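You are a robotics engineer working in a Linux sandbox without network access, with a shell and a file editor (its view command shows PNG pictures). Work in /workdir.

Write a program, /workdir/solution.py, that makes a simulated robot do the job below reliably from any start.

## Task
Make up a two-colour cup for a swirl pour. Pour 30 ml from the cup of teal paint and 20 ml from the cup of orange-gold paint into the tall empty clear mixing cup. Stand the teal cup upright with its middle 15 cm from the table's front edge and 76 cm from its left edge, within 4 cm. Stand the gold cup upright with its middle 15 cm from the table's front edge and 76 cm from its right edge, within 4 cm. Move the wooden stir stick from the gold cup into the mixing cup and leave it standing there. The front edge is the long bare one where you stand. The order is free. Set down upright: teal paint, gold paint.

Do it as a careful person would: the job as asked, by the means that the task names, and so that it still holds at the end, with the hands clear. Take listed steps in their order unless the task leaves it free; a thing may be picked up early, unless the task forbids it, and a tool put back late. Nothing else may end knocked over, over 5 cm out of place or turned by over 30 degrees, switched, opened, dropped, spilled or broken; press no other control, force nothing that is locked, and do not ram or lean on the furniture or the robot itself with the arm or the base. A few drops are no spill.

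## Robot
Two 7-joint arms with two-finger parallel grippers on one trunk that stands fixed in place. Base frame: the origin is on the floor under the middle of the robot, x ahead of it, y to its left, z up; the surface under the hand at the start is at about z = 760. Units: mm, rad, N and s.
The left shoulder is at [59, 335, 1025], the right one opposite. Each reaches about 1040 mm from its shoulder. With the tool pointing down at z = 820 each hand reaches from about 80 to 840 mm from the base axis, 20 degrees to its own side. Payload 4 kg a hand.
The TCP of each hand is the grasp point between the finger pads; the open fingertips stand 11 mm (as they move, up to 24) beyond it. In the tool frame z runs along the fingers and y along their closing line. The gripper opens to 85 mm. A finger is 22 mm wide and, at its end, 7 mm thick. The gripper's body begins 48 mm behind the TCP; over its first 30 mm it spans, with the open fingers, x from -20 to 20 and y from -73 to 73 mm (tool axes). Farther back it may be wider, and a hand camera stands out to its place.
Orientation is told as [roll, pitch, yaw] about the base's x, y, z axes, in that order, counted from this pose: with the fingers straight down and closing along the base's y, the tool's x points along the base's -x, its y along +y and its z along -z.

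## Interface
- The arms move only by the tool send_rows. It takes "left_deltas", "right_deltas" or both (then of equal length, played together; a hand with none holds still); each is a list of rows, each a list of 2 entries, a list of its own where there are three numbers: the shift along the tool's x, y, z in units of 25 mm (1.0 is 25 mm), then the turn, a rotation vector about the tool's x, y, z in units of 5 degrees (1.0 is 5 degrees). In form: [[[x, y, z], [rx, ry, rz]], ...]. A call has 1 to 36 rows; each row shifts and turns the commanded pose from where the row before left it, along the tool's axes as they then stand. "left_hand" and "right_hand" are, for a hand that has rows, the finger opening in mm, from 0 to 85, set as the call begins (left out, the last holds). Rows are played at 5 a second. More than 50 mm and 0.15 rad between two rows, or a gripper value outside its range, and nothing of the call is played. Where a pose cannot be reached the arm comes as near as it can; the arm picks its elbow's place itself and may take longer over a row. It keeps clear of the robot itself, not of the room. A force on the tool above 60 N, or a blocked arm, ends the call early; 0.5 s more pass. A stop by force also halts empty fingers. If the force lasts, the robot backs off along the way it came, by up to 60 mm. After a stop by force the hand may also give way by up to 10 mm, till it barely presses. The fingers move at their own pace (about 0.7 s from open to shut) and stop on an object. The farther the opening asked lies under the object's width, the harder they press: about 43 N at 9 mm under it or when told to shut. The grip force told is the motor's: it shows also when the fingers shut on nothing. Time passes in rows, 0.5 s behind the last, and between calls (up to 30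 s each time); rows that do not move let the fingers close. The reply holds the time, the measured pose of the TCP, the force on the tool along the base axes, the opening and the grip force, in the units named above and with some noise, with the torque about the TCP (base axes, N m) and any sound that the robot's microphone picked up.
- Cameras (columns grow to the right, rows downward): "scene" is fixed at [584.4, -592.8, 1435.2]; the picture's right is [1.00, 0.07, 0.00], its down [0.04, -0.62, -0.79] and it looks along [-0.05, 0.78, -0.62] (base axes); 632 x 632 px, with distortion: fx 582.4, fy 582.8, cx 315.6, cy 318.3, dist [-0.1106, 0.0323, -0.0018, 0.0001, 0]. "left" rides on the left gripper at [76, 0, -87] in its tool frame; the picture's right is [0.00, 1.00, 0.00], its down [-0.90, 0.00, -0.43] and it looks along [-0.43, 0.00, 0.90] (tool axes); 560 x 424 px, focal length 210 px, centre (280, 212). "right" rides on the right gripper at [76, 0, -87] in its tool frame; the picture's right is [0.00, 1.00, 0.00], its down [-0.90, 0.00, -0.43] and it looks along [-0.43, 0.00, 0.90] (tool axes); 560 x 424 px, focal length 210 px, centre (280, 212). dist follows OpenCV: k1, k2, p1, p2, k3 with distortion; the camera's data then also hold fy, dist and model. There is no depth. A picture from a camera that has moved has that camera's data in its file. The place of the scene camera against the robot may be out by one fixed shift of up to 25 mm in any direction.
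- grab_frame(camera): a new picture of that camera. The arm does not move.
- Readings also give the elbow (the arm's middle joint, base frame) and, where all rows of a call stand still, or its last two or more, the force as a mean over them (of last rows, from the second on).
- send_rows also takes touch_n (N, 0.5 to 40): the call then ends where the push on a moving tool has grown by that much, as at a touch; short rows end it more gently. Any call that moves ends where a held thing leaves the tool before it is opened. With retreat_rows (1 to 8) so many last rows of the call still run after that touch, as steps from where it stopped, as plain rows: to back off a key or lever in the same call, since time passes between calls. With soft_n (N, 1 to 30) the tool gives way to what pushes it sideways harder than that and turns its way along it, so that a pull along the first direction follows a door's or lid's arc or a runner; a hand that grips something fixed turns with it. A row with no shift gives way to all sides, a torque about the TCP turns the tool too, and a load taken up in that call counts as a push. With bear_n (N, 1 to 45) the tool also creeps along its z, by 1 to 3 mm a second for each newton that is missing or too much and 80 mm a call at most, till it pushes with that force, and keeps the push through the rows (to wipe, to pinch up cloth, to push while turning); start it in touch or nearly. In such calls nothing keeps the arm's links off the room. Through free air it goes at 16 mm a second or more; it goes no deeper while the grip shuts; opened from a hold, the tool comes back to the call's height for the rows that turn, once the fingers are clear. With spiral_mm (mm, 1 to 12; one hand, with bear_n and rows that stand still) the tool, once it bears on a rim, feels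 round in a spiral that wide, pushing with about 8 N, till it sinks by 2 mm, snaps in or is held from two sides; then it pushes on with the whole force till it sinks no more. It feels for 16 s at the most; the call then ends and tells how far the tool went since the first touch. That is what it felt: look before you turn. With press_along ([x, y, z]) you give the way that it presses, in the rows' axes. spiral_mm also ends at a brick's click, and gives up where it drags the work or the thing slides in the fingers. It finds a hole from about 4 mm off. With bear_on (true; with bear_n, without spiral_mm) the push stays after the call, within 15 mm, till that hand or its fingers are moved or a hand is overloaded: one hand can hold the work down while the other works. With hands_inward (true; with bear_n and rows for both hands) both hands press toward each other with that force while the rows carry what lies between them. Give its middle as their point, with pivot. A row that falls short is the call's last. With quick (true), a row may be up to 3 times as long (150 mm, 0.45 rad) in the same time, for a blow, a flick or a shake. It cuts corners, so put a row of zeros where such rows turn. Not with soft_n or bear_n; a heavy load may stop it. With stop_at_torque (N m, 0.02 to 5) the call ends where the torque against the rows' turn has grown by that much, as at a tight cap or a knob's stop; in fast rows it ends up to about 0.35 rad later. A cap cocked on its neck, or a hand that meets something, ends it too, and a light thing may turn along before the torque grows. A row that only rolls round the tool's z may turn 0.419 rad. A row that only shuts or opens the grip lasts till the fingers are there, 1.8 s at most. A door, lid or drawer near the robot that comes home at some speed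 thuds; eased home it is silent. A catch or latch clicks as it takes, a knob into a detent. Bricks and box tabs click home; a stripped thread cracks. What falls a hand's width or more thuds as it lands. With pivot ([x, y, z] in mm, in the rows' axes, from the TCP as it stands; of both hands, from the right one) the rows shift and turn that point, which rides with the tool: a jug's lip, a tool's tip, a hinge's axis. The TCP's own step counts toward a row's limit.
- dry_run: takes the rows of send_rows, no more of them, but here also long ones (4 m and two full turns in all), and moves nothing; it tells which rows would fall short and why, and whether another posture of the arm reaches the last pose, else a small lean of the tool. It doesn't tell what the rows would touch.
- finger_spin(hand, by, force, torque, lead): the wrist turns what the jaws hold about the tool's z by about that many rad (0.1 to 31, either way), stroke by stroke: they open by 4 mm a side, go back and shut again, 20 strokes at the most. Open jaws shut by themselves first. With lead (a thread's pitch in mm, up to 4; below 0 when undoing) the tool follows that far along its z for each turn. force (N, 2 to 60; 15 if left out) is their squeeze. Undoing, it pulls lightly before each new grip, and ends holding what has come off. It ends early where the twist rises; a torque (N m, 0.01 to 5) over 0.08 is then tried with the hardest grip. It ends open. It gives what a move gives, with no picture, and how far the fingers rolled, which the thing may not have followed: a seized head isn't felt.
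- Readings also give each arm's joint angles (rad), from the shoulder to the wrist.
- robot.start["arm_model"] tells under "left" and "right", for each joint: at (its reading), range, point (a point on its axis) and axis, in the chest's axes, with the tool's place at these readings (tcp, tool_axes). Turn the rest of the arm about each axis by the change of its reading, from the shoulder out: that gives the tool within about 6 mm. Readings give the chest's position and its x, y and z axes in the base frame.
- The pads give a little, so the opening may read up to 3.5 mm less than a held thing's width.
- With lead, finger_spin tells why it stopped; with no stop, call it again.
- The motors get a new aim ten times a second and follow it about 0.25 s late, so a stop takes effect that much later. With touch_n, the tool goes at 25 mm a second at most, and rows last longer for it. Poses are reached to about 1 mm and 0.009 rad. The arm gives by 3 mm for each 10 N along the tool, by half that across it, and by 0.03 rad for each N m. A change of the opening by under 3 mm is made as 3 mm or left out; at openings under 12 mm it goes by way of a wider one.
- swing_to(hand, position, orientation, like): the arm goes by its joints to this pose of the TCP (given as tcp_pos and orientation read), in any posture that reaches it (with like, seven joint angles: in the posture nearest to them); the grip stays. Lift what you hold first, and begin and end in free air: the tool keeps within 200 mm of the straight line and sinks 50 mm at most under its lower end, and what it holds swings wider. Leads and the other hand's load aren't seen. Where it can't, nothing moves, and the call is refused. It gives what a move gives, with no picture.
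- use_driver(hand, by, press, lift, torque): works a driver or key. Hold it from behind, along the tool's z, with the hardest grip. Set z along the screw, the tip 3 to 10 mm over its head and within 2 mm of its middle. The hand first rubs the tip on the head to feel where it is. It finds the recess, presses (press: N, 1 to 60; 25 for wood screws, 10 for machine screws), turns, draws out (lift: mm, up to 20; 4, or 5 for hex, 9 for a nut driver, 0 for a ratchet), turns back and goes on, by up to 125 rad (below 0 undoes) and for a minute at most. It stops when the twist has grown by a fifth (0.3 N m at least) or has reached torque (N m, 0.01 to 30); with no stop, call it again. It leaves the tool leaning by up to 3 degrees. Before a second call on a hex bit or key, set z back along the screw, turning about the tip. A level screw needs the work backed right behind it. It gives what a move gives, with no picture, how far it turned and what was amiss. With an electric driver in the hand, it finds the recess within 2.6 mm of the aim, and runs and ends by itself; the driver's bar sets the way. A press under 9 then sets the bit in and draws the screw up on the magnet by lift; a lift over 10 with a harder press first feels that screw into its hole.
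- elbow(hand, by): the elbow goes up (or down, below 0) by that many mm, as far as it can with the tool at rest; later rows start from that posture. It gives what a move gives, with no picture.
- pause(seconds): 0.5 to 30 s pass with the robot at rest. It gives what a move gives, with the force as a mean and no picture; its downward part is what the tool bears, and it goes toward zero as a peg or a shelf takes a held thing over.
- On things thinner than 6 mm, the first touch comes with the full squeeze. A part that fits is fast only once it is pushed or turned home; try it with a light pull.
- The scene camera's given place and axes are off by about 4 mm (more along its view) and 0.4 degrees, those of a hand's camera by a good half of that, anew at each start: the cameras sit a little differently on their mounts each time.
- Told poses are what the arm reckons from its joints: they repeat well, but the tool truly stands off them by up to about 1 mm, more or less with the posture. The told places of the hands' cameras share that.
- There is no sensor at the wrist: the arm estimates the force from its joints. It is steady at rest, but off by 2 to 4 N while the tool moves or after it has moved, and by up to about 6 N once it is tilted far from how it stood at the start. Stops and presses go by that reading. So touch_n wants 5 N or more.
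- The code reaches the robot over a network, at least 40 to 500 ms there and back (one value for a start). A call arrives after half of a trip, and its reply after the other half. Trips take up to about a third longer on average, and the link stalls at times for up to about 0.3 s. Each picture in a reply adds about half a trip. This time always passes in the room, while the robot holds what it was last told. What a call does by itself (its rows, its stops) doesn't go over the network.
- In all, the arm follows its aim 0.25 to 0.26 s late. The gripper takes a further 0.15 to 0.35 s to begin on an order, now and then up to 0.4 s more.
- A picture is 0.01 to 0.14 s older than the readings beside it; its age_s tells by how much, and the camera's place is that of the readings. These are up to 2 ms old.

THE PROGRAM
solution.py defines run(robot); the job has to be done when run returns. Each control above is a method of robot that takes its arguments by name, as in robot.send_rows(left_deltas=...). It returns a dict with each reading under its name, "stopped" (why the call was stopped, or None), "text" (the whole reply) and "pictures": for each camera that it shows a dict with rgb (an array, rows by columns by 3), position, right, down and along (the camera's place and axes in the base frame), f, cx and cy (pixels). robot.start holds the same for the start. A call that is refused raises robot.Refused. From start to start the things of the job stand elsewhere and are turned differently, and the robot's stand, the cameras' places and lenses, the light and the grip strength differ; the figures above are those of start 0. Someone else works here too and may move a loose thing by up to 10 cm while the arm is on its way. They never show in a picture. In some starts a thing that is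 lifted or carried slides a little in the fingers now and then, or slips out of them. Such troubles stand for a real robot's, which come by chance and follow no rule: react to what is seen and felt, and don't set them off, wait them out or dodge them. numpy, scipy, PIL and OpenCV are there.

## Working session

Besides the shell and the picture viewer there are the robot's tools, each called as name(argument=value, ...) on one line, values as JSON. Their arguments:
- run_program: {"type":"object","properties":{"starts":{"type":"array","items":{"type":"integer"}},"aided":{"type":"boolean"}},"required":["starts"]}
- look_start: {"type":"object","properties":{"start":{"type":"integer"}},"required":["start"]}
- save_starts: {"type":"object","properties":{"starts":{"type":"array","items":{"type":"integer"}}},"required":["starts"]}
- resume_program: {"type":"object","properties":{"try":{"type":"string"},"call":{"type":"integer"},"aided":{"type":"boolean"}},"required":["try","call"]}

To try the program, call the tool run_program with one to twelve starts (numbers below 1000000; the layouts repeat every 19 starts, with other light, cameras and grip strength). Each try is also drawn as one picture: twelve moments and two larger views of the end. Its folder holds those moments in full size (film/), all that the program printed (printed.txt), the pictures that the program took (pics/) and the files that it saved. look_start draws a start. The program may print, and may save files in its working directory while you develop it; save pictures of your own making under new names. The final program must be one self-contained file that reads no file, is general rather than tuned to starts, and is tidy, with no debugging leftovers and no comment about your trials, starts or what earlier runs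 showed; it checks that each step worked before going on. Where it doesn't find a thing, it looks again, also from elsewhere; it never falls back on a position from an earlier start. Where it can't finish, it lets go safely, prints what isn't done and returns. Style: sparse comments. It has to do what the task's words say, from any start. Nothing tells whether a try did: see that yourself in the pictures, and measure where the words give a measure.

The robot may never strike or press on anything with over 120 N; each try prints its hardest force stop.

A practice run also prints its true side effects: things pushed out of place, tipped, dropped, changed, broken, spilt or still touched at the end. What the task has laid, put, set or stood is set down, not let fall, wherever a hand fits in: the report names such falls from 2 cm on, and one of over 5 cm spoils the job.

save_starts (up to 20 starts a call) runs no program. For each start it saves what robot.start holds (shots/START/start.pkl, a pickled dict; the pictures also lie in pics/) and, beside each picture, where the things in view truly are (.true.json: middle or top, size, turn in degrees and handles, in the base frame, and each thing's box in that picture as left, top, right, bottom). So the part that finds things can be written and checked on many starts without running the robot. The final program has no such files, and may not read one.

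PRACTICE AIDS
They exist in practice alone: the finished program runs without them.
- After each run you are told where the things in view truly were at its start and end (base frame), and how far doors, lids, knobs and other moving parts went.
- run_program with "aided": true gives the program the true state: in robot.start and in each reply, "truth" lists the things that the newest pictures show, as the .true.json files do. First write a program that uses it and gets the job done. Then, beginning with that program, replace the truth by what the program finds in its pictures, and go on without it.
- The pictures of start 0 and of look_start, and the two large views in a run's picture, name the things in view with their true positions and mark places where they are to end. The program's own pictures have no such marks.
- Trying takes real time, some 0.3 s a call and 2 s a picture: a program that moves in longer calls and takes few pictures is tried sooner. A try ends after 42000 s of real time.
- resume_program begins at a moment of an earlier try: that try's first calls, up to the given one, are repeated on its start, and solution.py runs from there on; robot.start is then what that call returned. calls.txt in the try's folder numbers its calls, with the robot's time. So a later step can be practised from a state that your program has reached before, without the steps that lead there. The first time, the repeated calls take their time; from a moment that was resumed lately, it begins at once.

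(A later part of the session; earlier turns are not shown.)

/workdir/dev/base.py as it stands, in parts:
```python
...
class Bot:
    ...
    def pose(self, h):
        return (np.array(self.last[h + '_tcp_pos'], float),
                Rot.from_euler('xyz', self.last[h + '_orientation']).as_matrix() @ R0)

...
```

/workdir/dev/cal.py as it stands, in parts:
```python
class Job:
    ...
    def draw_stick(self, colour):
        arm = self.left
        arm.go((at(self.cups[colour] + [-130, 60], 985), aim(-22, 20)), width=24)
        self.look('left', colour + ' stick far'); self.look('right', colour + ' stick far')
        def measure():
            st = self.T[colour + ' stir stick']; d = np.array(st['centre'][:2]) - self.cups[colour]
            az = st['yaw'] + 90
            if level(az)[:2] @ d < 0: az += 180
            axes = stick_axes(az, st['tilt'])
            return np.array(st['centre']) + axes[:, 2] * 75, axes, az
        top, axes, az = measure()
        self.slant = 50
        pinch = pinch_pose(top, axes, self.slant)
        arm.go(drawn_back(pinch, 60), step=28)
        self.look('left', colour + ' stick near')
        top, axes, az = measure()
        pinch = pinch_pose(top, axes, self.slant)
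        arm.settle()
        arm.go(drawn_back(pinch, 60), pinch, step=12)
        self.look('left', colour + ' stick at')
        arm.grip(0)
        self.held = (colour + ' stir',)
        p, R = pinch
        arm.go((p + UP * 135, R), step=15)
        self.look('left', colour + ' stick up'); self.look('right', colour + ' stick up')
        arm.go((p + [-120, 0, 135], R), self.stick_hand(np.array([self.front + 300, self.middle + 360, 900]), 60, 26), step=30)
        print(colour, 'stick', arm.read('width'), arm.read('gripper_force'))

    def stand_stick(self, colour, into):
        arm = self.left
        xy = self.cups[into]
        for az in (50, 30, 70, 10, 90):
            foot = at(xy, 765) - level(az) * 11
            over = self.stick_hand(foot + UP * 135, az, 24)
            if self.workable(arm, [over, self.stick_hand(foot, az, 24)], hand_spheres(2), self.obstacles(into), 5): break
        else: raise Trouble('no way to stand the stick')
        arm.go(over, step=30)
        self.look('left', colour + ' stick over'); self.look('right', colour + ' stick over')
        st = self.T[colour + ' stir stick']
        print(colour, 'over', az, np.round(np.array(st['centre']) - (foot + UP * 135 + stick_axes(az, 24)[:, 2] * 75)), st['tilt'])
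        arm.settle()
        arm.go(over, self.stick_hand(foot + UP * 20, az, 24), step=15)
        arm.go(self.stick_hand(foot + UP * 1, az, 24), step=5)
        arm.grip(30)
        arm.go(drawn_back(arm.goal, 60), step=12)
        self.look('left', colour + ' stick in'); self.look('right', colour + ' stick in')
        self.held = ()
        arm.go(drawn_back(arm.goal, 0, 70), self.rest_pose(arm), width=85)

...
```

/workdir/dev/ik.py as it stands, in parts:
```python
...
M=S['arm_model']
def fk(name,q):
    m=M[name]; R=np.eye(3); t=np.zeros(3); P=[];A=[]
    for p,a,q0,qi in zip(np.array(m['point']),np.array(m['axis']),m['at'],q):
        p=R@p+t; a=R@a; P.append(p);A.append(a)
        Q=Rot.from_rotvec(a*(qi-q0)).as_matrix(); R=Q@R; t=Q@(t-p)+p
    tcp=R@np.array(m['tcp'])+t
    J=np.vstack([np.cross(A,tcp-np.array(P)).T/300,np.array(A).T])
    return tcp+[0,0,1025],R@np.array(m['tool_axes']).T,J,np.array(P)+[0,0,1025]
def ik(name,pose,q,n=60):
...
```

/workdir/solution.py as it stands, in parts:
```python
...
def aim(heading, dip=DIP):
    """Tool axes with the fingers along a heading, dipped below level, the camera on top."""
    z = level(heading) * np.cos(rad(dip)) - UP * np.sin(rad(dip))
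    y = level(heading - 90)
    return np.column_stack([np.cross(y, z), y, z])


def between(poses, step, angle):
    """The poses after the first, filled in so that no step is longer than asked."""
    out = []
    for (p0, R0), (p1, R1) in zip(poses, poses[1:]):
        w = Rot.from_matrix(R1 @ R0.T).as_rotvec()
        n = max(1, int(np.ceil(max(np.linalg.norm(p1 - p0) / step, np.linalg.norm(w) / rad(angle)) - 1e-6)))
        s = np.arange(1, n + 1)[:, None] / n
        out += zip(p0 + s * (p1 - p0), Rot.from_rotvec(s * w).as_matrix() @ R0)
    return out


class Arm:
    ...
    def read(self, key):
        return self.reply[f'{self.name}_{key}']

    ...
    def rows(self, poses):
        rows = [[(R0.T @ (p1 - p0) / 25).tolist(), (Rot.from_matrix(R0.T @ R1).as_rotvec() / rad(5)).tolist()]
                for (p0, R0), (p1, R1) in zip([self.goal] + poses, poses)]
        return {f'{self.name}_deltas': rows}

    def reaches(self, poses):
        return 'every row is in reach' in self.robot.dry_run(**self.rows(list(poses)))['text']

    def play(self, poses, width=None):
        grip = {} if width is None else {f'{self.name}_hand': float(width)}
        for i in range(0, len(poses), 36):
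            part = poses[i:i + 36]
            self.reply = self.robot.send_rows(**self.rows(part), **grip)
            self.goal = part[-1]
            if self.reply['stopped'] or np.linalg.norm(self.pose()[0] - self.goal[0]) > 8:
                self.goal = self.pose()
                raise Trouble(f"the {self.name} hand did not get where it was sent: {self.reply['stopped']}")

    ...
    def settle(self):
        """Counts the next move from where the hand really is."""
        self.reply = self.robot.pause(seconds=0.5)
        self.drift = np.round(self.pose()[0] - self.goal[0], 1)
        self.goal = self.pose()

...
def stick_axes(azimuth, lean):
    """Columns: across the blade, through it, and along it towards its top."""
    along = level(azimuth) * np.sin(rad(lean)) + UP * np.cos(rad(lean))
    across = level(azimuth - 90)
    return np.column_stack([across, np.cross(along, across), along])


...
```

View /workdir/dev/a.png

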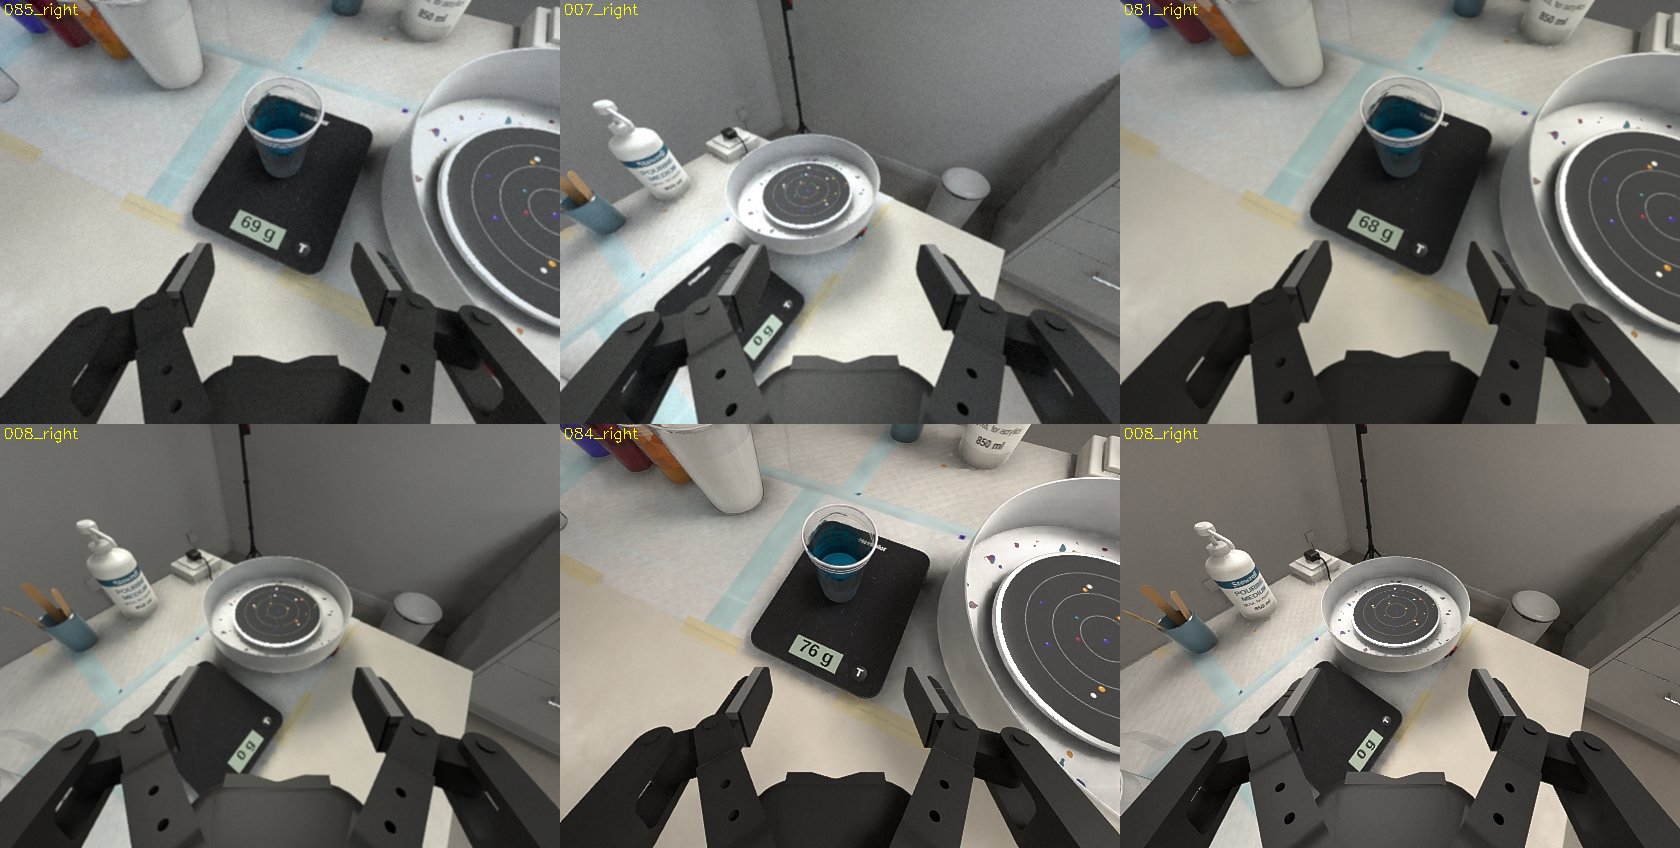

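```bash
cd /workdir; mkdir -p dev/old; cp dev/core.py dev/old/core_side.py; cp dev/cal.py dev/old/cal_side.py; cat > dev/core.py <<'E'
import itertools

import cv2
import numpy as np
from scipy import ndimage, optimize
from scipy.spatial.transform import Rotation as Rot

rad = np.radians
UP = np.array([0.0, 0.0, 1.0])
TOOL_DOWN = np.diag([-1.0, 1.0, -1.0])

TABLE_Z, MAT_Z, SCALE_Z = 760.0, 762.0, 780.0
CUP_HEIGHT, RIM_R, TAPER = 88.0, 36.5, 7.5
STICK_LENGTH = 150.0
POUR_SLANT, STRADDLE = 15.0, 22.0


class Trouble(Exception):
    pass


def unit(v):
    return np.asarray(v, float) / np.linalg.norm(v)


def level(azimuth):
    return np.array([np.cos(rad(azimuth)), np.sin(rad(azimuth)), 0.0])


def at(xy, z):
    return np.array([xy[0], xy[1], z], float)


def turn(axis, degrees):
    return Rot.from_rotvec(unit(axis) * rad(degrees)).as_matrix()


def tool_axes(x, z):
    return np.column_stack([x, np.cross(z, x), z])


def aim(heading, dip):
    """Tool axes with the fingers along a heading, dipped below level, the camera on top."""
    return turn(level(heading + 90), dip) @ tool_axes(UP, level(heading))


def shifted(pose, by):
    return pose[0] + by, pose[1]


def between(poses, step, angle):
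    """The poses after the first, filled in so that no step is longer than asked."""
    out = []
    for (p0, R0), (p1, R1) in zip(poses, poses[1:]):
        w = Rot.from_matrix(R1 @ R0.T).as_rotvec()
        n = max(1, int(np.ceil(max(np.linalg.norm(p1 - p0) / step, np.linalg.norm(w) / rad(angle)) - 1e-6)))
        s = np.arange(1, n + 1)[:, None] / n
        out += zip(p0 + s * (p1 - p0), Rot.from_rotvec(s * w).as_matrix() @ R0)
    return out


class Arm:
    def __init__(self, robot, name):
        self.robot, self.name, self.side = robot, name, 1 if name == 'left' else -1
        self.shoulder = np.array([59.0, 335.0 * self.side, 1025.0])
        self.reply = robot.start
        self.goal = self.pose()

    def read(self, key):
        return self.reply[f'{self.name}_{key}']

    def pose(self):
        return (np.array(self.read('tcp_pos'), float),
                Rot.from_euler('xyz', self.read('orientation')).as_matrix() @ TOOL_DOWN)

    def rows(self, poses):
        rows = [[(R0.T @ (p1 - p0) / 25).tolist(), (Rot.from_matrix(R0.T @ R1).as_rotvec() / rad(5)).tolist()]
                for (p0, R0), (p1, R1) in zip([self.goal] + poses, poses)]
        return {f'{self.name}_deltas': rows}

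    def spans(self, poses):
        stretch = [np.linalg.norm(p - R[:, 2] * 310 - self.shoulder) for p, R in poses]
        return 260 < min(stretch) and max(stretch) < 724

    def reaches(self, poses):
        poses = poses[::-(len(poses) // 37 + 1)][::-1]
        return 'every row is in reach' in self.robot.dry_run(**self.rows(poses))['text']

    def play(self, poses, width=None, **options):
        if width is not None:
            options[f'{self.name}_hand'] = float(width)
        for i in range(0, len(poses), 36):
            part = poses[i:i + 36]
            self.reply = self.robot.send_rows(**self.rows(part), **options)
            self.goal = part[-1]
            if self.reply['stopped'] or np.linalg.norm(self.pose()[0] - self.goal[0]) > 8:
                self.goal = self.pose()
                raise Trouble(f"the {self.name} hand did not get where it was sent ({self.reply['stopped']})")

    def go(self, *poses, step=35.0, angle=7.0, **options):
        self.play(between([self.goal, *poses], step, angle), **options)

    def grip(self, width):
        for _ in range(3):
            try:
                return self.play([self.goal] * 2, width)
            except Trouble:
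                self.flags = getattr(self, 'flags', 0) + 1

    def settle(self):
        """Counts the next move from where the hand really is."""
        self.reply = self.robot.pause(seconds=0.5)
        self.goal = self.pose()

    def swing(self, p, R):
        """Goes there with the elbow up, the wrist bent down and its last joint mid-range."""
        like = [*map(float, self.robot.start[f'{self.name}_joint angles'][:6]), 0.0]
        angles = Rot.from_matrix(R @ TOOL_DOWN).as_euler('xyz')
        self.reply = self.robot.swing_to(hand=self.name, position=list(map(float, p)),
                                         orientation=angles.tolist(), like=like)
        self.goal = self.pose()


def wall_pinch(slant):
    """The TCP and tool axes, in a cup's own frame, on the wall opposite its lip; the slant's sign is the camera's side."""
    down, side = turn([0, 1, 0], -TAPER) @ -UP, np.array([0.0, np.sign(slant), 0.0])
    c, s = np.cos(rad(slant)), np.sin(rad(abs(slant)))
    return np.array([-35.0, 0, 0]) + down * 6 - side * 7 * s, tool_axes(side * c - down * s, down * c + side * s)


def hold_pose(rim, way, slant=POUR_SLANT, tilt=0.0):
    """The hand on a cup whose rim has its middle there and its lip that way."""
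    cup = turn(level(way + 90), tilt) @ turn(UP, way)
    p, R = wall_pinch(slant)
    return rim + cup @ p, cup @ R


def pour_pose(over, way, tilt):
    """The lip above a point, as low as the rim of the cup that stands there allows."""
    lip = over + UP * np.interp(tilt, [35, 50, 60, 70], [78, 40, 30, 24])
    return hold_pose(lip - turn(level(way + 90), tilt) @ level(way) * RIM_R, way, tilt=tilt)


def stick_axes(azimuth, lean):
    """Columns: across the blade, through it, and along it towards its top."""
    return tool_axes(level(azimuth - 90), turn(level(azimuth + 90), lean) @ UP)


def stick_pose(foot, azimuth, lean, side, slant):
    """The pads on the faces of a stick's top; the fingers slant within the blade's plane."""
    across, _, along = stick_axes(azimuth, lean).T
    c, s = np.cos(rad(slant)), np.sin(rad(slant))
    return foot + along * (STICK_LENGTH - 4), tool_axes(across * side * c + along * s, across * side * s - along * c)


# Heights and radii of what stands on the table; a stick may lean out of its cup to any side.
BARE_CUP = ([762, 846, 847, 850], [23.5, 34.5, 36.5, 36.5])
STICK_CUP = ([762, 846, 847, 852, 896], [23.5, 34.5, 36.5, 38, 62])
JUG = ([762, 882], [44, 61])


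def hand_spheres(width, slant=None):
    """The hand, and a cup held at that slant, as spheres (x, y, z, radius) in the tool frame."""
    j, tip = width / 2, np.interp(width, [0, 30, 64, 85], [24, 22.5, 17, 11])
    half = [(x, j + 4, tip - d, 5) for x in (-6, 6) for d in (5, 14, 23, 32)]
    half += [(x, y, tip - d, 10) for x in (-5, 5) for y, d in ((j + 10, 48), (j + 22, 54), (j / 2 + 44, 76), (60, 100))]
    half += [(0, 0, z, 41) for z in range(-100, -270, -28)]
    half += [(0, 0, -290, 56), (0, 0, -325, 56), (85, 0, -101, 22), (56, 28, -154, 26), (-38, 0, -103, 24)]
    spheres = np.vstack([half, np.multiply(half, [1, -1, 1, 1])])
    if slant is None:
        return spheres
    p, R = wall_pinch(slant)
    cup = [(*R.T @ (level(a) * r - UP * d - p), 6) for d, r in ((4, 30.5), (30, 27), (56, 23), (82, 19))
           for a in range(0, 360, 20)]
    return np.vstack([spheres, cup])


def clearance(poses, spheres, obstacles):
    P = np.array([p + spheres[:, :3] @ R.T for p, R in poses])
    gap = np.inf
    for xy, (heights, radii) in obstacles:
        beside = np.linalg.norm(P[..., :2] - xy, axis=-1) - np.interp(P[..., 2], heights, radii)
        above = np.maximum(P[..., 2] - heights[-1], 0)
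        gap = min(gap, (np.hypot(np.maximum(beside, 0), above) - spheres[:, 3]).min())
    return gap


def route(start, end, obstacles):
    """Points of a short way for a cup across the table, with one bend, well clear of what stands there."""
    bends = (start + end) / 2 + np.array(list(itertools.product(range(-300, 61, 30), range(-300, 301, 30))))
    s = np.linspace(0, 1, 30)[:, None, None]
    ways = np.concatenate([start + s * (bends - start), bends + s * (end - bends)])
    gaps = np.min([np.linalg.norm(ways - xy, axis=-1) - np.interp(850, *shape) for xy, shape in obstacles], 0) - RIM_R
    steps = np.linalg.norm(np.diff(ways, axis=0), axis=-1)
    best = (steps * (1 + (np.maximum(35 - gaps[1:], 0) / 12) ** 2)).sum(0).argmin()
    along = np.r_[0, np.cumsum(steps[:, best])]
    marks = np.linspace(0, along[-1], int(along[-1] / 28) + 2)
    return np.column_stack([np.interp(marks, along, ways[:, best, k]) for k in (0, 1)])
E
cat > dev/job.py <<'E'


class Job:
    def __init__(self, robot):
        self.robot = robot
        self.left, self.right = Arm(robot, 'left'), Arm(robot, 'right')
        self.cups, self.sticks, self.others, self.goals = {}, {}, [], {}
        self.eyes = Eyes(self)

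    def floor(self, xy):
        """The height that a cup stands at there."""
        if np.linalg.norm(xy - self.plate) < 70:
            return SCALE_Z
        return MAT_Z if xy[0] > self.front + 265 else TABLE_Z

    def rim(self, xy):
        return at(xy, self.floor(xy) + CUP_HEIGHT)

    def obstacles(self, *without):
        cups = [(xy, STICK_CUP if name in self.sticks else BARE_CUP) for name, xy in self.cups.items() if name not in without]
        return cups + self.others

    def stick_obstacles(self, name):
        if name not in self.sticks:
            return []
        foot, azimuth, lean = self.sticks[name]
        across, _, along = stick_axes(azimuth, lean).T
        points = [foot + along * d + across * s for d in range(40, 151, 10) for s in (-6, 0, 6)]
        return [(p[:2], ([762, p[2]], [2, 2])) for p in points]

    def workable(self, arm, poses, spheres, obstacles, gap):
        path = between([arm.goal, *poses], 20, 8)
        return arm.spans(path[2:] + poses) and clearance(path[1:] + poses, spheres, obstacles) >= gap and arm.reaches(poses)

    def rest(self, arm):
        p, R = arm.goal
        park = np.array([470, self.middle + 420 * arm.side, 1010]), aim(-10 * arm.side, 70)
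        arm.go((at(p, max(p[2], 940)), R), park)

    def carry_poses(self, name, start, end, way, end_way, slant):
        points = route(start, end, self.obstacles(name))
        heights = np.interp(np.linalg.norm(points - self.plate, axis=1), [170, 215], [SCALE_Z, MAT_Z]) + CUP_HEIGHT + 7
        ways = np.linspace(way, end_way, len(points))
        return [hold_pose(at(xy, z), w, slant) for xy, z, w in zip(points, heights, ways)]

    def plan_pinch(self, arm, name, grips, end):
        """The first of these grips with room to go in by the cup's wall and to carry it on."""
        xy = self.cups[name]
        around = self.obstacles(name)
        for gap, (way, slant) in itertools.product((6, 2), grips):
            hold = hold_pose(self.rim(xy), way, slant)
            down = between([self.over(hold, way, 80), hold], 8, 8)
            if not arm.spans(down) or clearance(down, hand_spheres(STRADDLE), around + self.stick_obstacles(name)) < gap:
                continue
            for end_way in (way, way - 35 * np.sign(slant), way - 70 * np.sign(slant)):
                carry = self.carry_poses(name, xy, end, way, end_way, slant)
                if arm.spans(carry + [shifted(carry[-1], UP * 70)]) and clearance(carry, hand_spheres(5, slant), around) >= gap and arm.reaches([down[0], hold] + carry):
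                    return way, slant, end_way
        raise Trouble(f'no way to take the {name} cup')

    @staticmethod
    def over(hold, way, height):
        return shifted(hold, (UP - level(way) * np.tan(rad(TAPER))) * height)

    def take_cup(self, arm, name, grips, end):
        way, slant, end_way = self.plan_pinch(arm, name, grips, end)
        high = self.over(hold_pose(self.rim(self.cups[name]), way, slant), way, 80)
        arm.go(high, width=STRADDLE)
        self.eyes.cup(arm, name, 'high')
        arm.settle()
        arm.go(self.over(hold_pose(self.rim(self.cups[name]), way, slant), way, 40), step=20)
        self.eyes.cup(arm, name, 'low')
        hold = hold_pose(self.rim(self.cups[name]), way, slant)
        arm.go(self.over(hold, way, 30), hold, step=10)
        arm.grip(0)
        self.held = way, slant
        self.eyes.held(arm, name, 'pinched')
        return end_way

    def carry(self, arm, name, end, end_way):
        way, slant = self.held
        poses = self.carry_poses(name, self.cups[name], end, way, end_way, slant)
        arm.go(poses[0], step=4)
        arm.play(between(poses, 35, 7))
        self.cups[name], self.held = end, (end_way, slant)

    def put_cup(self, arm, name):
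        way, slant = self.held
        self.eyes.held(arm, name, 'carried')
        hold = hold_pose(self.rim(self.cups[name]), way, slant)
        arm.settle()
        try:
            arm.go(hold, step=2, touch_n=6.0)
        except Trouble:
            self.eyes.note('touch')
        arm.grip(STRADDLE)
        arm.go(self.over(arm.goal, way, 70), step=14)
        self.eyes.cup(arm, name, 'put')

    def move_cup(self, arm, name, grips, end):
        self.carry(arm, name, end, self.take_cup(arm, name, grips, end))
        self.put_cup(arm, name)

    def fetch(self, arm, name):
        """Brings a cup, stick and all, to its place at the front."""
        bearing = np.degrees(np.arctan2(*(self.cups[name] - arm.shoulder[:2])[::-1]))
        grips = [(bearing + np.sign(s) * w, s) for s in (-15 * arm.side, -28 * arm.side, 15 * arm.side, 28 * arm.side)
                 for w in (-35, -20, -50, -5, -65, 10, -80, 25)]
        self.move_cup(arm, name, grips, self.goals[name])
        self.rest(arm)

    def draw_stick(self, name):
        arm = self.left
        arm.go((at(self.cups[name] + [-30, 40], 975), aim(-10, 70)), width=24)
        self.eyes.stick(arm, name, 'far')
        for side, slant in itertools.product((1, -1), (0, 20, -20, 40)):
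            pinch = stick_pose(*self.sticks[name], side, slant)
            way_in = [shifted(pinch, -pinch[1][:, 2] * 50), pinch, shifted(pinch, UP * 105)]
            if self.workable(arm, way_in, hand_spheres(24), self.obstacles(name), 5):
                break
        else:
            raise Trouble(f'no way to take the {name} stick')
        arm.go(way_in[0], step=25)
        self.eyes.stick(arm, name, 'near')
        pinch = stick_pose(*self.sticks[name], side, slant)
        arm.settle()
        arm.go(shifted(pinch, -pinch[1][:, 2] * 50), pinch, step=12)
        arm.grip(0)
        foot, azimuth, lean = self.sticks.pop(name)
        self.stick_grip = azimuth, side, slant
        arm.go(stick_pose(foot + UP * 8, azimuth, lean, side, slant), step=4)
        arm.go(stick_pose(at(self.cups[name], 866), azimuth, 20, side, slant), step=15)
        self.eyes.look(arm, name + ' stick up')
        for azimuth in (azimuth, 90, 45, 135, 0, 180, -45):
            wait = stick_pose(np.array([self.front + 230, self.middle + 370, 866]), azimuth, 20, side, slant)
            if self.workable(arm, [wait], hand_spheres(2), self.obstacles(), 5):
                break
        arm.go(wait, step=30)
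        self.eyes.note(f"stick {side} {slant} az {azimuth:.0f} {arm.read('width')}")

    def stand_stick(self, name, into):
        arm = self.left
        azimuth, side, slant = self.stick_grip
        xy = self.cups[into]
        for azimuth in azimuth + np.array([0, 30, -30, 60, -60, 90, -90]):
            foot = at(xy, self.floor(xy) + 5) - level(azimuth) * 11
            poses = [stick_pose(foot + UP * h, azimuth, 24, side, slant) for h in (100, 15, 0)]
            if self.workable(arm, poses, hand_spheres(2), self.obstacles(into), 5):
                break
        else:
            raise Trouble('no way to stand the stick')
        arm.go(poses[0], step=30)
        self.eyes.cup(arm, into, 'stick over')
        self.eyes.look(self.right, name + ' stick over')
        arm.settle()
        arm.go(*poses[:2], step=15)
        arm.go(poses[2], step=5)
        arm.grip(30)
        arm.go(shifted(arm.goal, -arm.goal[1][:, 2] * 55), step=12)
        self.sticks[into] = foot, azimuth, 30
        self.eyes.look(arm, name + ' stick in')
        self.rest(arm)

    def weigh(self, name):
        """Stands the held cup on the scale and reads it."""
        arm = self.right
        self.carry(arm, name, self.plate, -65)
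        self.put_cup(arm, name)
        arm.go((at(self.display + [-45, 0], 940), aim(0, 62)), width=60)
        return self.eyes.grams(arm, name)

    def plan_pour(self, name):
        arm, mix = self.right, self.cups['mix']
        for way, side in itertools.product((-100, -115, -85, -130), (-120, -150, -90, 180, 150, 120)):
            station = mix + level(side)[:2] * 120
            carry = self.carry_poses(name, self.cups[name], station, self.held[0], way, POUR_SLANT)
            over = pour_pose(self.rim(mix), way, 35)
            rise = [carry[-1], hold_pose(at(station, self.rim(mix)[2] + 100), way, tilt=20), over]
            tip = [pour_pose(self.rim(mix), way, t) for t in (50, 60, 70, 86)]
            path = carry + between(rise + tip, 15, 5)
            if arm.spans(path) and clearance(path, hand_spheres(5, POUR_SLANT), self.obstacles(name)) >= 6 and arm.reaches(carry[::3] + rise + tip):
                return station, way, rise
        raise Trouble('no room to pour')

    def pour(self, name, tilt, off=0):
        arm = self.right
        station, way, rise = self.plan_pour(name)
        self.carry(arm, name, station, way)
        self.eyes.cup(arm, 'mix', 'station')
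        arm.go(*rise[1:], step=22, angle=5)
        self.eyes.cup(arm, 'mix', 'over')
        self.eyes.held(arm, name, 'over')
        arm.settle()
        tip = lambda tilts: [pour_pose(self.rim(self.cups['mix']) + [-off, 0, 0], way, t) for t in tilts]
        arm.go(*tip([35, 50]), step=15, angle=5)
        arm.play(tip([*np.linspace(50, tilt, 11)[1:], *[tilt] * 18, *np.linspace(tilt, 45, 9)[1:]]))
        self.eyes.held(arm, name, 'poured')
        arm.go(*tip([35] * 3), *rise[1::-1], step=22, angle=5)
        self.eyes.note(f"POUR {tilt} way {way} st {np.round(station - self.cups['mix'])} j {np.round(arm.read('joint angles')[4:], 1)}")

    def dose(self, name):
        arm = self.right
        grips = [(w, POUR_SLANT) for w in (-65, -50, -80, -35, -100, -20)]
        self.take_cup(arm, name, grips, self.plate)
        self.weigh(name)
        for tilt, off in self.eyes.tilts(name):
            self.take_cup(arm, name, grips, self.cups['mix'] + [-60, -104])
            self.pour(name, tilt, off)
            self.weigh(name)
        self.move_cup(arm, name, grips, self.goals[name])
        self.rest(arm)

    def survey(self):
        for arm in (self.left, self.right):
            arm.swing([400, 620 * arm.side, 1100], aim(55 * arm.side, 62))
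            self.eyes.look(arm, 'corner')
        self.right.go((np.array([500, -450, 1040]), aim(0, 62)))
        self.eyes.look(self.right, 'scale')
        for arm in (self.left, self.right):
            arm.go((np.array([560, 160 * arm.side, 1000]), aim(-12 * arm.side, 55)))
            self.eyes.look(arm, 'survey')
            self.eyes.survey()
            self.rest(arm)
            self.eyes.look(arm, 'rest')

    def run(self):
        self.survey()
        for name, arm, into in (('teal', self.left, 'teal'), ('gold', self.right, 'mix')):
            self.fetch(arm, name)
            self.draw_stick(name)
            self.dose(name)
            self.stand_stick(name, into)
            self.eyes.flush()
        for arm in (self.left, self.right):
            self.eyes.look(arm, 'end')
E
cat > dev/truth_eyes.py <<'E'


class Eyes:
    def __init__(self, job):
        self.job, self.robot = job, job.robot
        self.T = {t['name']: t for t in self.robot.start['truth']}
        tab = self.T['bare table front']['top']
        job.front, job.middle = tab[0] - 127, tab[1]
        job.goals = {'teal': np.array([job.front + 150, job.middle + 150]), 'gold': np.array([job.front + 150, job.middle - 150])}
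        job.display = np.array([job.front + 299, job.middle - 500])
        job.plate = job.display + [90, 0]
        self.log, self.notes = [], []
        self.rng = np.random.default_rng(int(self.robot.start['pictures']['scene']['rgb'].sum()))

    def look(self, arm, tag):
        import json
        r = self.robot.grab_frame(camera=arm.name)
        self.T.update({x['name']: x for x in r['truth']})
        self.log.append(dict(cam=arm.name, tag=tag, position=list(map(float, r['pictures'][arm.name]['position'])), seen=[x['name'] for x in r['truth']],
                             truth={k: t for k, t in self.T.items() if 'cup' in k or 'stick' in k or 'jug' in k or 'table' in k}, width=arm.read('width'), pose=[x.tolist() for x in arm.pose()]))
        json.dump(self.log, open('log.json', 'w'))

    def key(self, name):
        return 'empty mixing cup' if name == 'mix' else name + ' paint cup'

    def survey(self):
        j = self.job
        for n in ('teal', 'gold', 'mix'):
            j.cups[n] = np.array(self.T[self.key(n)]['centre'][:2])
            if n != 'mix' and n + ' stir stick' in self.T: self.true_stick(n)
        j.others = [(np.array(t['centre'][:2]), STICK_CUP) for k, t in self.T.items() if k.endswith('paint cup') and k[:4] not in ('teal', 'gold')]
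        j.others.append((np.array([j.front + 493, j.middle - 252]), JUG))

    def true_stick(self, name):
        st = self.T[name + ' stir stick']; az = st['yaw'] + 90
        if level(az)[:2] @ (np.array(st['centre'][:2]) - self.job.cups[name]) < 0: az += 180
        az = (az + 90) % 360 - 90
        self.job.sticks[name] = np.array(st['centre']) - stick_axes(az, st['tilt'])[:, 2] * 75, az, st['tilt']

    def cup(self, arm, name, tag):
        self.look(arm, f'{name} {tag}')
        xy = np.array(self.T[self.key(name)]['centre'][:2])
        if np.linalg.norm(xy - self.job.cups[name]) > 3.5: self.note(f'{name} {tag} OFF {np.round(xy - self.job.cups[name])}')
        self.job.cups[name] = xy

    def stick(self, arm, name, tag):
        self.look(arm, f'{name} stick {tag}')
        self.true_stick(name)

    def held(self, arm, name, tag):
        self.look(arm, f'{name} {tag}')
        c = self.T[self.key(name)]; p, R = arm.pose(); g, G = wall_pinch(self.job.held[1])
        C = R @ G.T
        d = C.T @ (np.array(c['centre']) - p) + g + UP * 44
        t = np.degrees(np.arccos(C[2, 2]))
        if tag == 'pinched': self.note(f"w{arm.read('width')}")
        if np.abs(d).max() > 2.5 or abs(c['tilt'] - t) > 1.5 or tag in ('over', 'poured'): self.note(f"{tag}{np.round(d).astype(int)}t{c['tilt'] - t:.0f}")

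    def grams(self, arm, name):
        self.look(arm, name + ' display')

    def note(self, s):
        self.notes.append(s)

    def flush(self):
        print(*self.notes, sep='; '); self.notes = []

    def tilts(self, name):
        return TILTS(self.rng, name)


def run(robot):
    job = Job(robot)
    try: job.run()
    except (Trouble, robot.Refused) as e:
        import traceback; job.eyes.flush(); print(e, [f'{f.name}:{f.lineno}' for f in traceback.extract_tb(e.__traceback__)][2:])
E
cat > dev/fake.py <<'E'
# offline stand-in for the robot: kinematics only, to check plans and joint paths
import sys,json,pickle,numpy as np
src=open('/workdir/dev/ik.py').read().split('TAPER=7.5')[0]
exec(src)
exec(open('/workdir/dev/job.py').read()); exec(open('/workdir/dev/truth_eyes.py').read())
class Fake:
    class Refused(Exception): pass
    def __init__(s,front,mid,mix):
        s.q={n:np.array(M[n]['at']) for n in('left','right')}; s.cmd={n:fk(n,s.q[n])[:2] for n in s.q}; s.t=0; s.ext={n:[] for n in s.q}
        T=[dict(name='bare table front',top=[front+127,mid,760]),dict(name='empty mixing cup',centre=[*mix,806],tilt=0)]
        for n,x,y in(('copper',479,255),('teal',481,154),('violet',486,56),('berry',486,-39),('gold',494,-130)):
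            T+=[dict(name=n+' paint cup',centre=[front+x,mid+y,806],tilt=0),dict(name=n+' stir stick',centre=[front+x,mid+y+19,831],yaw=180,tilt=30)]
        s.start=dict(s.rd(),truth=T,pictures={'scene':{'rgb':np.zeros(3)}})
    def rd(s):
        r={'stopped':None}
        for n in s.q:
            p,R=fk(n,s.q[n])[:2]; r.update({n+'_tcp_pos':p,n+'_orientation':Rot.from_matrix(R@TOOL_DOWN).as_euler('xyz'),n+'_width':5,n+'_joint angles':s.q[n]})
        return r
    def run(s,kw,keep):
        n='left' if 'left_deltas' in kw else 'right'; pose=s.cmd[n]; q=s.q[n]; worst=0
        assert len(kw[n+'_deltas'])<=36
        for d,w in kw[n+'_deltas']:
            if keep: assert np.linalg.norm(d)<=2 and np.linalg.norm(w)*rad(5)<=.15,(d,w)
            new=pose[0]+pose[1]@np.array(d)*25,pose[1]@Rot.from_rotvec(np.array(w)*rad(5)).as_matrix()
            for x in between([pose,new],50,10):
                q1,e=ik(n,x,q); worst=max(worst,e)
                if keep: s.ext[n].append(np.r_[q1,np.abs(q1-q).max()])
                q=q1
            pose=new
        if keep: s.q[n],s.cmd[n]=q,pose; s.t+=.2*len(kw[n+'_deltas'])+.7
        return worst
    def send_rows(s,**kw): s.run(kw,True); return s.rd()
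    def dry_run(s,**kw): return {'text':'every row is in reach' if s.run(kw,False)<1 else 'no'}
    def pause(s,seconds): s.t+=1; return s.rd()
    def swing_to(s,hand,position,orientation,like):
        pose=np.array(position),Rot.from_euler('xyz',orientation).as_matrix()@TOOL_DOWN
        s.q[hand],e=ik(hand,pose,like,400); s.cmd[hand]=pose; return s.rd()
def look(self,arm,tag): pass
def cup(self,arm,name,tag):
    if name in self.job.sticks and tag=='put':
        self.job.sticks[name]=at(self.job.cups[name],766)-level(self.az)*18,self.az,30
def held(self,arm,name,tag):
    if tag=='pinched': self.w0=self.job.held[0]; self.note(f'{name}{np.round(self.job.held)}')
    if tag=='carried': self.az=90+self.job.held[0]-self.w0
Eyes.look=look; Eyes.cup=cup; Eyes.held=held; Eyes.stick=lambda *a:None
TILTS=lambda rng,name:[(80,0)]
if __name__=='__main__':
  for front,mid,mix in ((340,0,(702,19)),(240,-50,(551,-65)),(340,50,(700,69)),(340,-50,(660,-69)),(240,50,(600,69))):
    r=Fake(front,mid,mix); print('==',front,mid); run(r)
    for n in r.q:
        E=np.array(r.ext[n]); print(n,'j5',np.round([E[:,4].min(),E[:,4].max()],1),'j6',np.round([E[:,5].min(),E[:,5].max()],1),'j7',np.round([E[:,6].min(),E[:,6].max()],1),'step',E[:,7].max().round(2),'t',int(r.t))
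E
time python3 dev/fake.py
```

```text
== 340 0
teal[ 22. -15.]; stick 1 0 az 90 5; teal[-65.  15.]; teal[-65.  15.]; POUR 80 way -100 st [ -60. -104.] j [ 0.   1.  -0.7]; teal[-65.  15.]
gold[-5. 28.]; stick 1 0 az 90 5; gold[-65.  15.]; gold[-65.  15.]; POUR 80 way -100 st [ -60. -104.] j [ 0.2  1.  -0.8]; gold[-65.  15.]
left j5 [-0.5  0.5] j6 [0.3 1.5] j7 [-1.1  1. ] step 0.21 t 284
right j5 [-0.9  0.4] j6 [0.  1.3] j7 [-0.8  2.2] step 0.26 t 284
== 240 -50
teal[ 16. -15.]; stick 1 0 az 90 5; teal[-65.  15.]; teal[-65.  15.]; POUR 80 way -100 st [ -60. -104.] j [ 0.2  0.6 -0.9]; teal[-65.  15.]
gold[ 8. 15.]; stick 1 0 az 90 5; gold[-65.  15.]; gold[-65.  15.]; POUR 80 way -100 st [ -60. -104.] j [ 0.4  0.7 -1. ]; gold[-65.  15.]
left j5 [-0.8  0.5] j6 [0.2 1.3] j7 [-1.3  1. ] step 0.26 t 284
right j5 [-0.6  0.7] j6 [-0.2  1.2] j7 [-1.1  2.1] step 0.22 t 284
== 340 50
teal[ 25. -15.]; stick 1 0 az 90 5; teal[-65.  15.]; teal[-65.  15.]; POUR 80 way -100 st [ -60. -104.] j [-0.   1.1 -0.7]; teal[-65.  15.]
gold[-2. 28.]; stick 1 0 az 90 5; gold[-65.  15.]; gold[-65.  15.]; POUR 80 way -100 st [ -60. -104.] j [ 0.1  1.1 -0.8]; gold[-65.  15.]
left j5 [-0.5  0.5] j6 [0.3 1.5] j7 [-1.  1.] step 0.2 t 284
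right j5 [-0.8  0.3] j6 [-0.   1.4] j7 [-0.9  2.1] step 0.32 t 284
== 340 -50
teal[ 18. -15.]; stick 1 0 az 90 5; teal[-65.  15.]; teal[-65.  15.]; POUR 80 way -100 st [ -60. -104.] j [ 0.   0.8 -0.6]; teal[-65.  15.]
gold[-9. 15.]; stick 1 0 az 90 5; gold[-65.  15.]; gold[-65.  15.]; POUR 80 way -100 st [ -60. -104.] j [-0.   0.8 -0.6]; gold[-65.  15.]
left j5 [-0.5  0.5] j6 [0.3 1.4] j7 [-1.1  1. ] step 0.24 t 283
right j5 [-1.   0.2] j6 [0.1 1.4] j7 [-0.7  1.7] step 0.26 t 283
== 240 50
teal[ 24. -15.]; stick 1 0 az 90 5; teal[-65.  15.]; teal[-65.  15.]; POUR 80 way -100 st [ -60. -104.] j [ 0.1  0.9 -0.9]; teal[-65.  15.]
gold[ 1. 15.]; stick 1 0 az 90 5; gold[-65.  15.]; gold[-65.  15.]; POUR 80 way -100 st [ -60. -104.] j [ 0.1  0.9 -0.9]; gold[-65.  15.]
left j5 [-0.7  0.6] j6 [0.1 1.4] j7 [-1.3  1. ] step 0.22 t 284
right j5 [-0.5  0.4] j6 [-0.3  1.2] j7 [-1.   1.6] step 0.19 t 284
real	0m10.882s
user	0m10.395s
sys	0m0.223s
```

```bash
cd /workdir; (cat dev/core.py dev/job.py dev/truth_eyes.py; echo; echo "TILTS = lambda rng, name: [(51, 0)]") > solution.py
```

```text
(no output)
```

run_program(starts=[116,14,9,3], aided=true)

```text
start 116: the program ran to its end; ended at 73 s after 81 calls; force stops 0; side effects: stick teal is still touched; picture: runs/018_start116/film.png
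truly, at the start (base frame, mm): teal paint cup middle [721.0, 104.0, 806.0], turned -90.0 degrees; empty mixing cup middle [551.0, -65.0, 806.0], turned 175.0 degrees; bare table front top [367.0, -50.0, 760.0], turned -90.0 degrees; gold paint cup middle [733.0, -180.0, 806.0], turned -90.0 degrees; gold stir stick middle [731.0, -161.0, 831.0], turned -173.0 degrees; cup pour top [551.0, -65.0, 766.0], turned 175.0 degrees
truly, at the end (base frame, mm): teal paint cup middle [389.0, 99.0, 804.0], turned -91.0 degrees; empty mixing cup middle [551.0, -65.0, 806.0], turned 175.0 degrees; bare table front top [367.0, -50.0, 760.0], turned -90.0 degrees; gold paint cup middle [733.0, -180.0, 806.0], turned -90.0 degrees; gold stir stick middle [731.0, -161.0, 831.0], turned -173.0 degrees; cup pour top [551.0, -65.0, 766.0], turned 175.0 degrees; teal stir stick middle [466.0, 345.0, 937.0], turned -173.0 degrees; kitchen scale tare button middle [539.0, -605.0, 781.0], slid to -0.0 (shut 0.0, open 2.0); kitchen scale middle [625.0, -550.0, 771.0], turned -90.0 degrees; small riser cup middle [620.0, 500.0, 788.0], turned -90.0 degrees; copper stir stick middle [716.0, 223.0, 830.0], turned -168.0 degrees; white stir stick middle [723.0, -298.0, 825.0], turned -103.0 degrees; copper paint cup middle [719.0, 205.0, 806.0], turned -90.0 degrees; measuring jug middle [747.0, -315.0, 822.0], turned 133.0 degrees; blank canvas middle [705.0, 585.0, 819.0], turned -90.0 degrees; drip tray middle [705.0, 585.0, 773.0], turned -90.0 degrees
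truly, parts that move: kitchen scale tare button slides from 0 (shut) to 2 (open) mm: -0 at the start, -0 to -0 on the way, -0 at the end; spinner switch turns from -12 (shut) to 12 (open) degrees: -12 at the start, -12 to -12 on the way, -12 at the end; spinner plate turns from 0 (shut) to 360 (open) degrees: -0 at the start, -0 to -0 on the way, -0 at the end
w6.5; stick 1 0 az 97 1.5
no way to take the teal cup ['dose:402', 'take_cup:264', 'plan_pinch:257']

start 14: the program ran to its end; ended at 355 s after 236 calls; force stops 0; side effects: none; picture: runs/018_start14/film.png
truly, at the start (base frame, mm): teal paint cup middle [821.0, 154.0, 806.0], turned -90.0 degrees; empty mixing cup middle [698.0, -17.0, 806.0], turned 134.0 degrees; bare table front top [467.0, 0.0, 760.0], turned -90.0 degrees; gold paint cup middle [834.0, -130.0, 806.0], turned -90.0 degrees; gold stir stick middle [831.0, -111.0, 831.0], turned -173.0 degrees; cup pour top [698.0, -17.0, 766.0], turned 134.0 degrees
truly, at the end (base frame, mm): teal paint cup middle [489.0, 152.0, 804.0], turned -59.0 degrees; empty mixing cup middle [698.0, -17.0, 806.0], turned 134.0 degrees; bare table front top [467.0, 0.0, 760.0], turned -90.0 degrees; gold paint cup middle [493.0, -148.0, 804.0], turned -68.0 degrees; gold stir stick middle [693.0, 5.0, 833.0], turned -165.0 degrees; cup pour top [698.0, -17.0, 766.0], turned 134.0 degrees; teal stir stick middle [489.0, 170.0, 828.0], turned -179.0 degrees; kitchen scale tare button middle [639.0, -555.0, 781.0], slid to -0.0 (shut 0.0, open 2.0); small riser cup middle [720.0, 550.0, 788.0], turned -90.0 degrees; kitchen scale middle [725.0, -500.0, 771.0], turned -90.0 degrees; copper stir stick middle [816.0, 273.0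, 830.0], turned -168.0 degrees; spinner switch middle [608.0, -760.0, 784.0], turned to -12.0 degrees (shut -12.0, open 12.0); white stir stick middle [823.0, -248.0, 825.0], turned -103.0 degrees; copper paint cup middle [819.0, 255.0, 806.0], turned -90.0 degrees; blank canvas middle [805.0, 635.0, 819.0], turned -90.0 degrees; measuring jug middle [847.0, -265.0, 822.0], turned 133.0 degrees
truly, parts that move: spinner switch turns from -12 (shut) to 12 (open) degrees: -12 at the start, -12 to -12 on the way, -12 at the end; kitchen scale tare button slides from 0 (shut) to 2 (open) mm: -0 at the start, -0 to -0 on the way, -0 at the end; spinner plate turns from 0 (shut) to 360 (open) degrees: -0 at the start, -0 to -0 on the way, -0 at the end
w6.5; stick 1 0 az 94 1.6; w5.9; carried[-1  6 -1]t8; teal put OFF [ 9. 11.]; w6.5; over[-2  1  1]t-1; poured[-1  1  1]t-1; POUR 51 way -100 st [ -60. -104.] j [ 0.7  1.1 -1.1]; carried[-1  4  1]t6; teal put OFF [ 8. 11.]; w5.9
w6.5; carried[-1  4  0]t4; gold put OFF [-2.  6.]; stick 1 0 az 107 1.6; w6.5; w6.5; over[-2  1  1]t-1; poured[-1  2  0]t-1; POUR 51 way -100 st [ -60. -104.] j [ 0.6  1.  -1. ]; carried[-1  3  1]t4; gold put OFF [5. 8.]; w6.5; carried[-1  3 -7]t2; touch; gold put OFF [3. 2.]

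start 9: the program ran to its end; ended at 68 s after 81 calls; force stops 0; side effects: stick teal is still touched; picture: runs/018_start9/film.png
truly, at the start (base frame, mm): teal paint cup middle [771.0, 154.0, 806.0], turned -90.0 degrees; empty mixing cup middle [624.0, -18.0, 806.0], turned 49.0 degrees; bare table front top [417.0, 0.0, 760.0], turned -90.0 degrees; gold paint cup middle [784.0, -130.0, 806.0], turned -90.0 degrees; gold stir stick middle [781.0, -111.0, 831.0], turned -173.0 degrees; cup pour top [624.0, -18.0, 766.0], turned 49.0 degrees
truly, at the end (base frame, mm): teal paint cup middle [440.0, 147.0, 804.0], turned -95.0 degrees; empty mixing cup middle [624.0, -18.0, 806.0], turned 49.0 degrees; bare table front top [417.0, 0.0, 760.0], turned -90.0 degrees; gold paint cup middle [784.0, -130.0, 806.0], turned -90.0 degrees; gold stir stick middle [781.0, -111.0, 831.0], turned -173.0 degrees; cup pour top [624.0, -18.0, 766.0], turned 49.0 degrees; teal stir stick middle [524.0, 396.0, 937.0], turned 170.0 degrees; small riser cup middle [670.0, 550.0, 788.0], turned -90.0 degrees; kitchen scale tare button middle [589.0, -555.0, 781.0], slid to -0.0 (shut 0.0, open 2.0); kitchen scale middle [675.0, -500.0, 771.0], turned -90.0 degrees; copper stir stick middle [766.0, 273.0, 830.0], turned -169.0 degrees; copper paint cup middle [769.0, 255.0, 806.0], turned -90.0 degrees; blank canvas middle [755.0, 635.0, 819.0], turned -90.0 degrees; drip tray middle [755.0, 635.0, 773.0], turned -90.0 degrees; white stir stick middle [774.0, -247.0, 825.0], turned -103.0 degrees; small riser cup middle [840.0, 550.0, 788.0], turned -90.0 degrees
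truly, parts that move: kitchen scale tare button slides from 0 (shut) to 2 (open) mm: -0 at the start, -0 to -0 on the way, -0 at the end; spinner switch turns from -12 (shut) to 12 (open) degrees: -12 at the start, -12 to -12 on the way, -12 at the end; spinner plate turns from 0 (shut) to 360 (open) degrees: -0 at the start, -0 to -0 on the way, -0 at the end
w6.5; stick 1 0 az 80 1.6
no way to take the teal cup ['dose:402', 'take_cup:264', 'plan_pinch:257']

start 3: the program ran to its end; ended at 342 s after 236 calls; force stops 0; side effects: none; picture: runs/018_start3/film.png
truly, at the start (base frame, mm): teal paint cup middle [771.0, 154.0, 806.0], turned -90.0 degrees; empty mixing cup middle [642.0, 15.0, 806.0], turned 111.0 degrees; bare table front top [417.0, 0.0, 760.0], turned -90.0 degrees; gold paint cup middle [784.0, -130.0, 806.0], turned -90.0 degrees; gold stir stick middle [781.0, -111.0, 831.0], turned -173.0 degrees; cup pour top [642.0, 15.0, 766.0], turned 111.0 degrees
truly, at the end (base frame, mm): teal paint cup middle [445.0, 154.0, 804.0], turned -64.0 degrees; empty mixing cup middle [642.0, 14.0, 806.0], turned 111.0 degrees; bare table front top [417.0, 0.0, 760.0], turned -90.0 degrees; gold paint cup middle [439.0, -148.0, 804.0], turned -88.0 degrees; gold stir stick middle [642.0, 36.0, 833.0], turned -177.0 degrees; cup pour top [642.0, 14.0, 766.0], turned 111.0 degrees; kitchen scale tare button middle [589.0, -555.0, 781.0], slid to -0.0 (shut 0.0, open 2.0); teal stir stick middle [448.0, 175.0, 830.0], turned 171.0 degrees; small riser cup middle [670.0, 550.0, 788.0], turned -90.0 degrees; kitchen scale middle [675.0, -500.0, 771.0], turned -90.0 degrees; copper stir stick middle [766.0, 273.0, 830.0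], turned -168.0 degrees; white stir stick middle [773.0, -248.0, 825.0], turned -103.0 degrees; copper paint cup middle [769.0, 255.0, 806.0], turned -90.0 degrees; blank canvas middle [755.0, 635.0, 819.0], turned -90.0 degrees; measuring jug middle [797.0, -265.0, 822.0], turned 133.0 degrees; spinner switch middle [558.0, -760.0, 784.0], turned to -12.0 degrees (shut -12.0, open 12.0)
truly, parts that move: kitchen scale tare button slides from 0 (shut) to 2 (open) mm: -0 at the start, -0 to -0 on the way, -0 at the end; spinner switch turns from -12 (shut) to 12 (open) degrees: -12 at the start, -12 to -12 on the way, -12 at the end; spinner plate turns from 0 (shut) to 360 (open) degrees: -0 at the start, -0 to -0 on the way, -0 at the end; gold bottle lid turns from 0 (shut) to 150 (open) degrees: 0 at the start, 0 to 0 on the way, 0 at the end
w5.6; pinched[-2 -4  1]t1; carried[-2 -3  0]t1; teal put OFF [ 0. -4.]; stick 1 0 az 82 1.6; w6.5; w5.9; over[-1  6  1]t0; poured[-2  6  0]t-0; POUR 51 way -100 st [ -60. -104.] j [ 0.7  1.  -1.2]; carried[-2  9 -2]t11; touch; teal put OFF [13. 17.]; w6.5; carried[-2  3  0]t4; teal put OFF [5. 5.]
w5.9; stick 1 0 az 95 1.6; w5.9; w5.9; over[-2  0  0]t-1; poured[-1  1  0]t-0; POUR 51 way -100 st [ -60. -104.] j [ 0.7  1.  -1.2]; w6.5
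```

```bash
cd /workdir; grep -v dry_run runs/018_start9/calls.txt | tail -4; cp solution.py dev/sol_018.py; (cat dev/core.py; cat <<'E'

def run(robot):
    arm = Arm(robot, 'right')
    print(arm.read('joint angles'), arm.read('elbow'), robot.start['left_joint angles'], robot.start['left_elbow'], robot.start['left_tcp_pos'])
    xy = np.array([440., 147])
    for way in (-65, -35):
        hold = hold_pose(at(xy, 848), way)
        P = [shifted(hold, UP * 80), hold, hold_pose(at([450, -100], 857), way), hold_pose(at([550, -300], 857), way), hold_pose(at([679, -500], 875), way)]
        print(robot.dry_run(**arm.rows(P))['text'][:500])
        print(robot.dry_run(**arm.rows(between([arm.goal] + P, 80, 20)))['text'][:500])
E
) > solution.py
```

```text
41 61.2 s send_rows
42 63.4 s send_rows
43 63.4 s grab_frame
45 65.7 s send_rows
```

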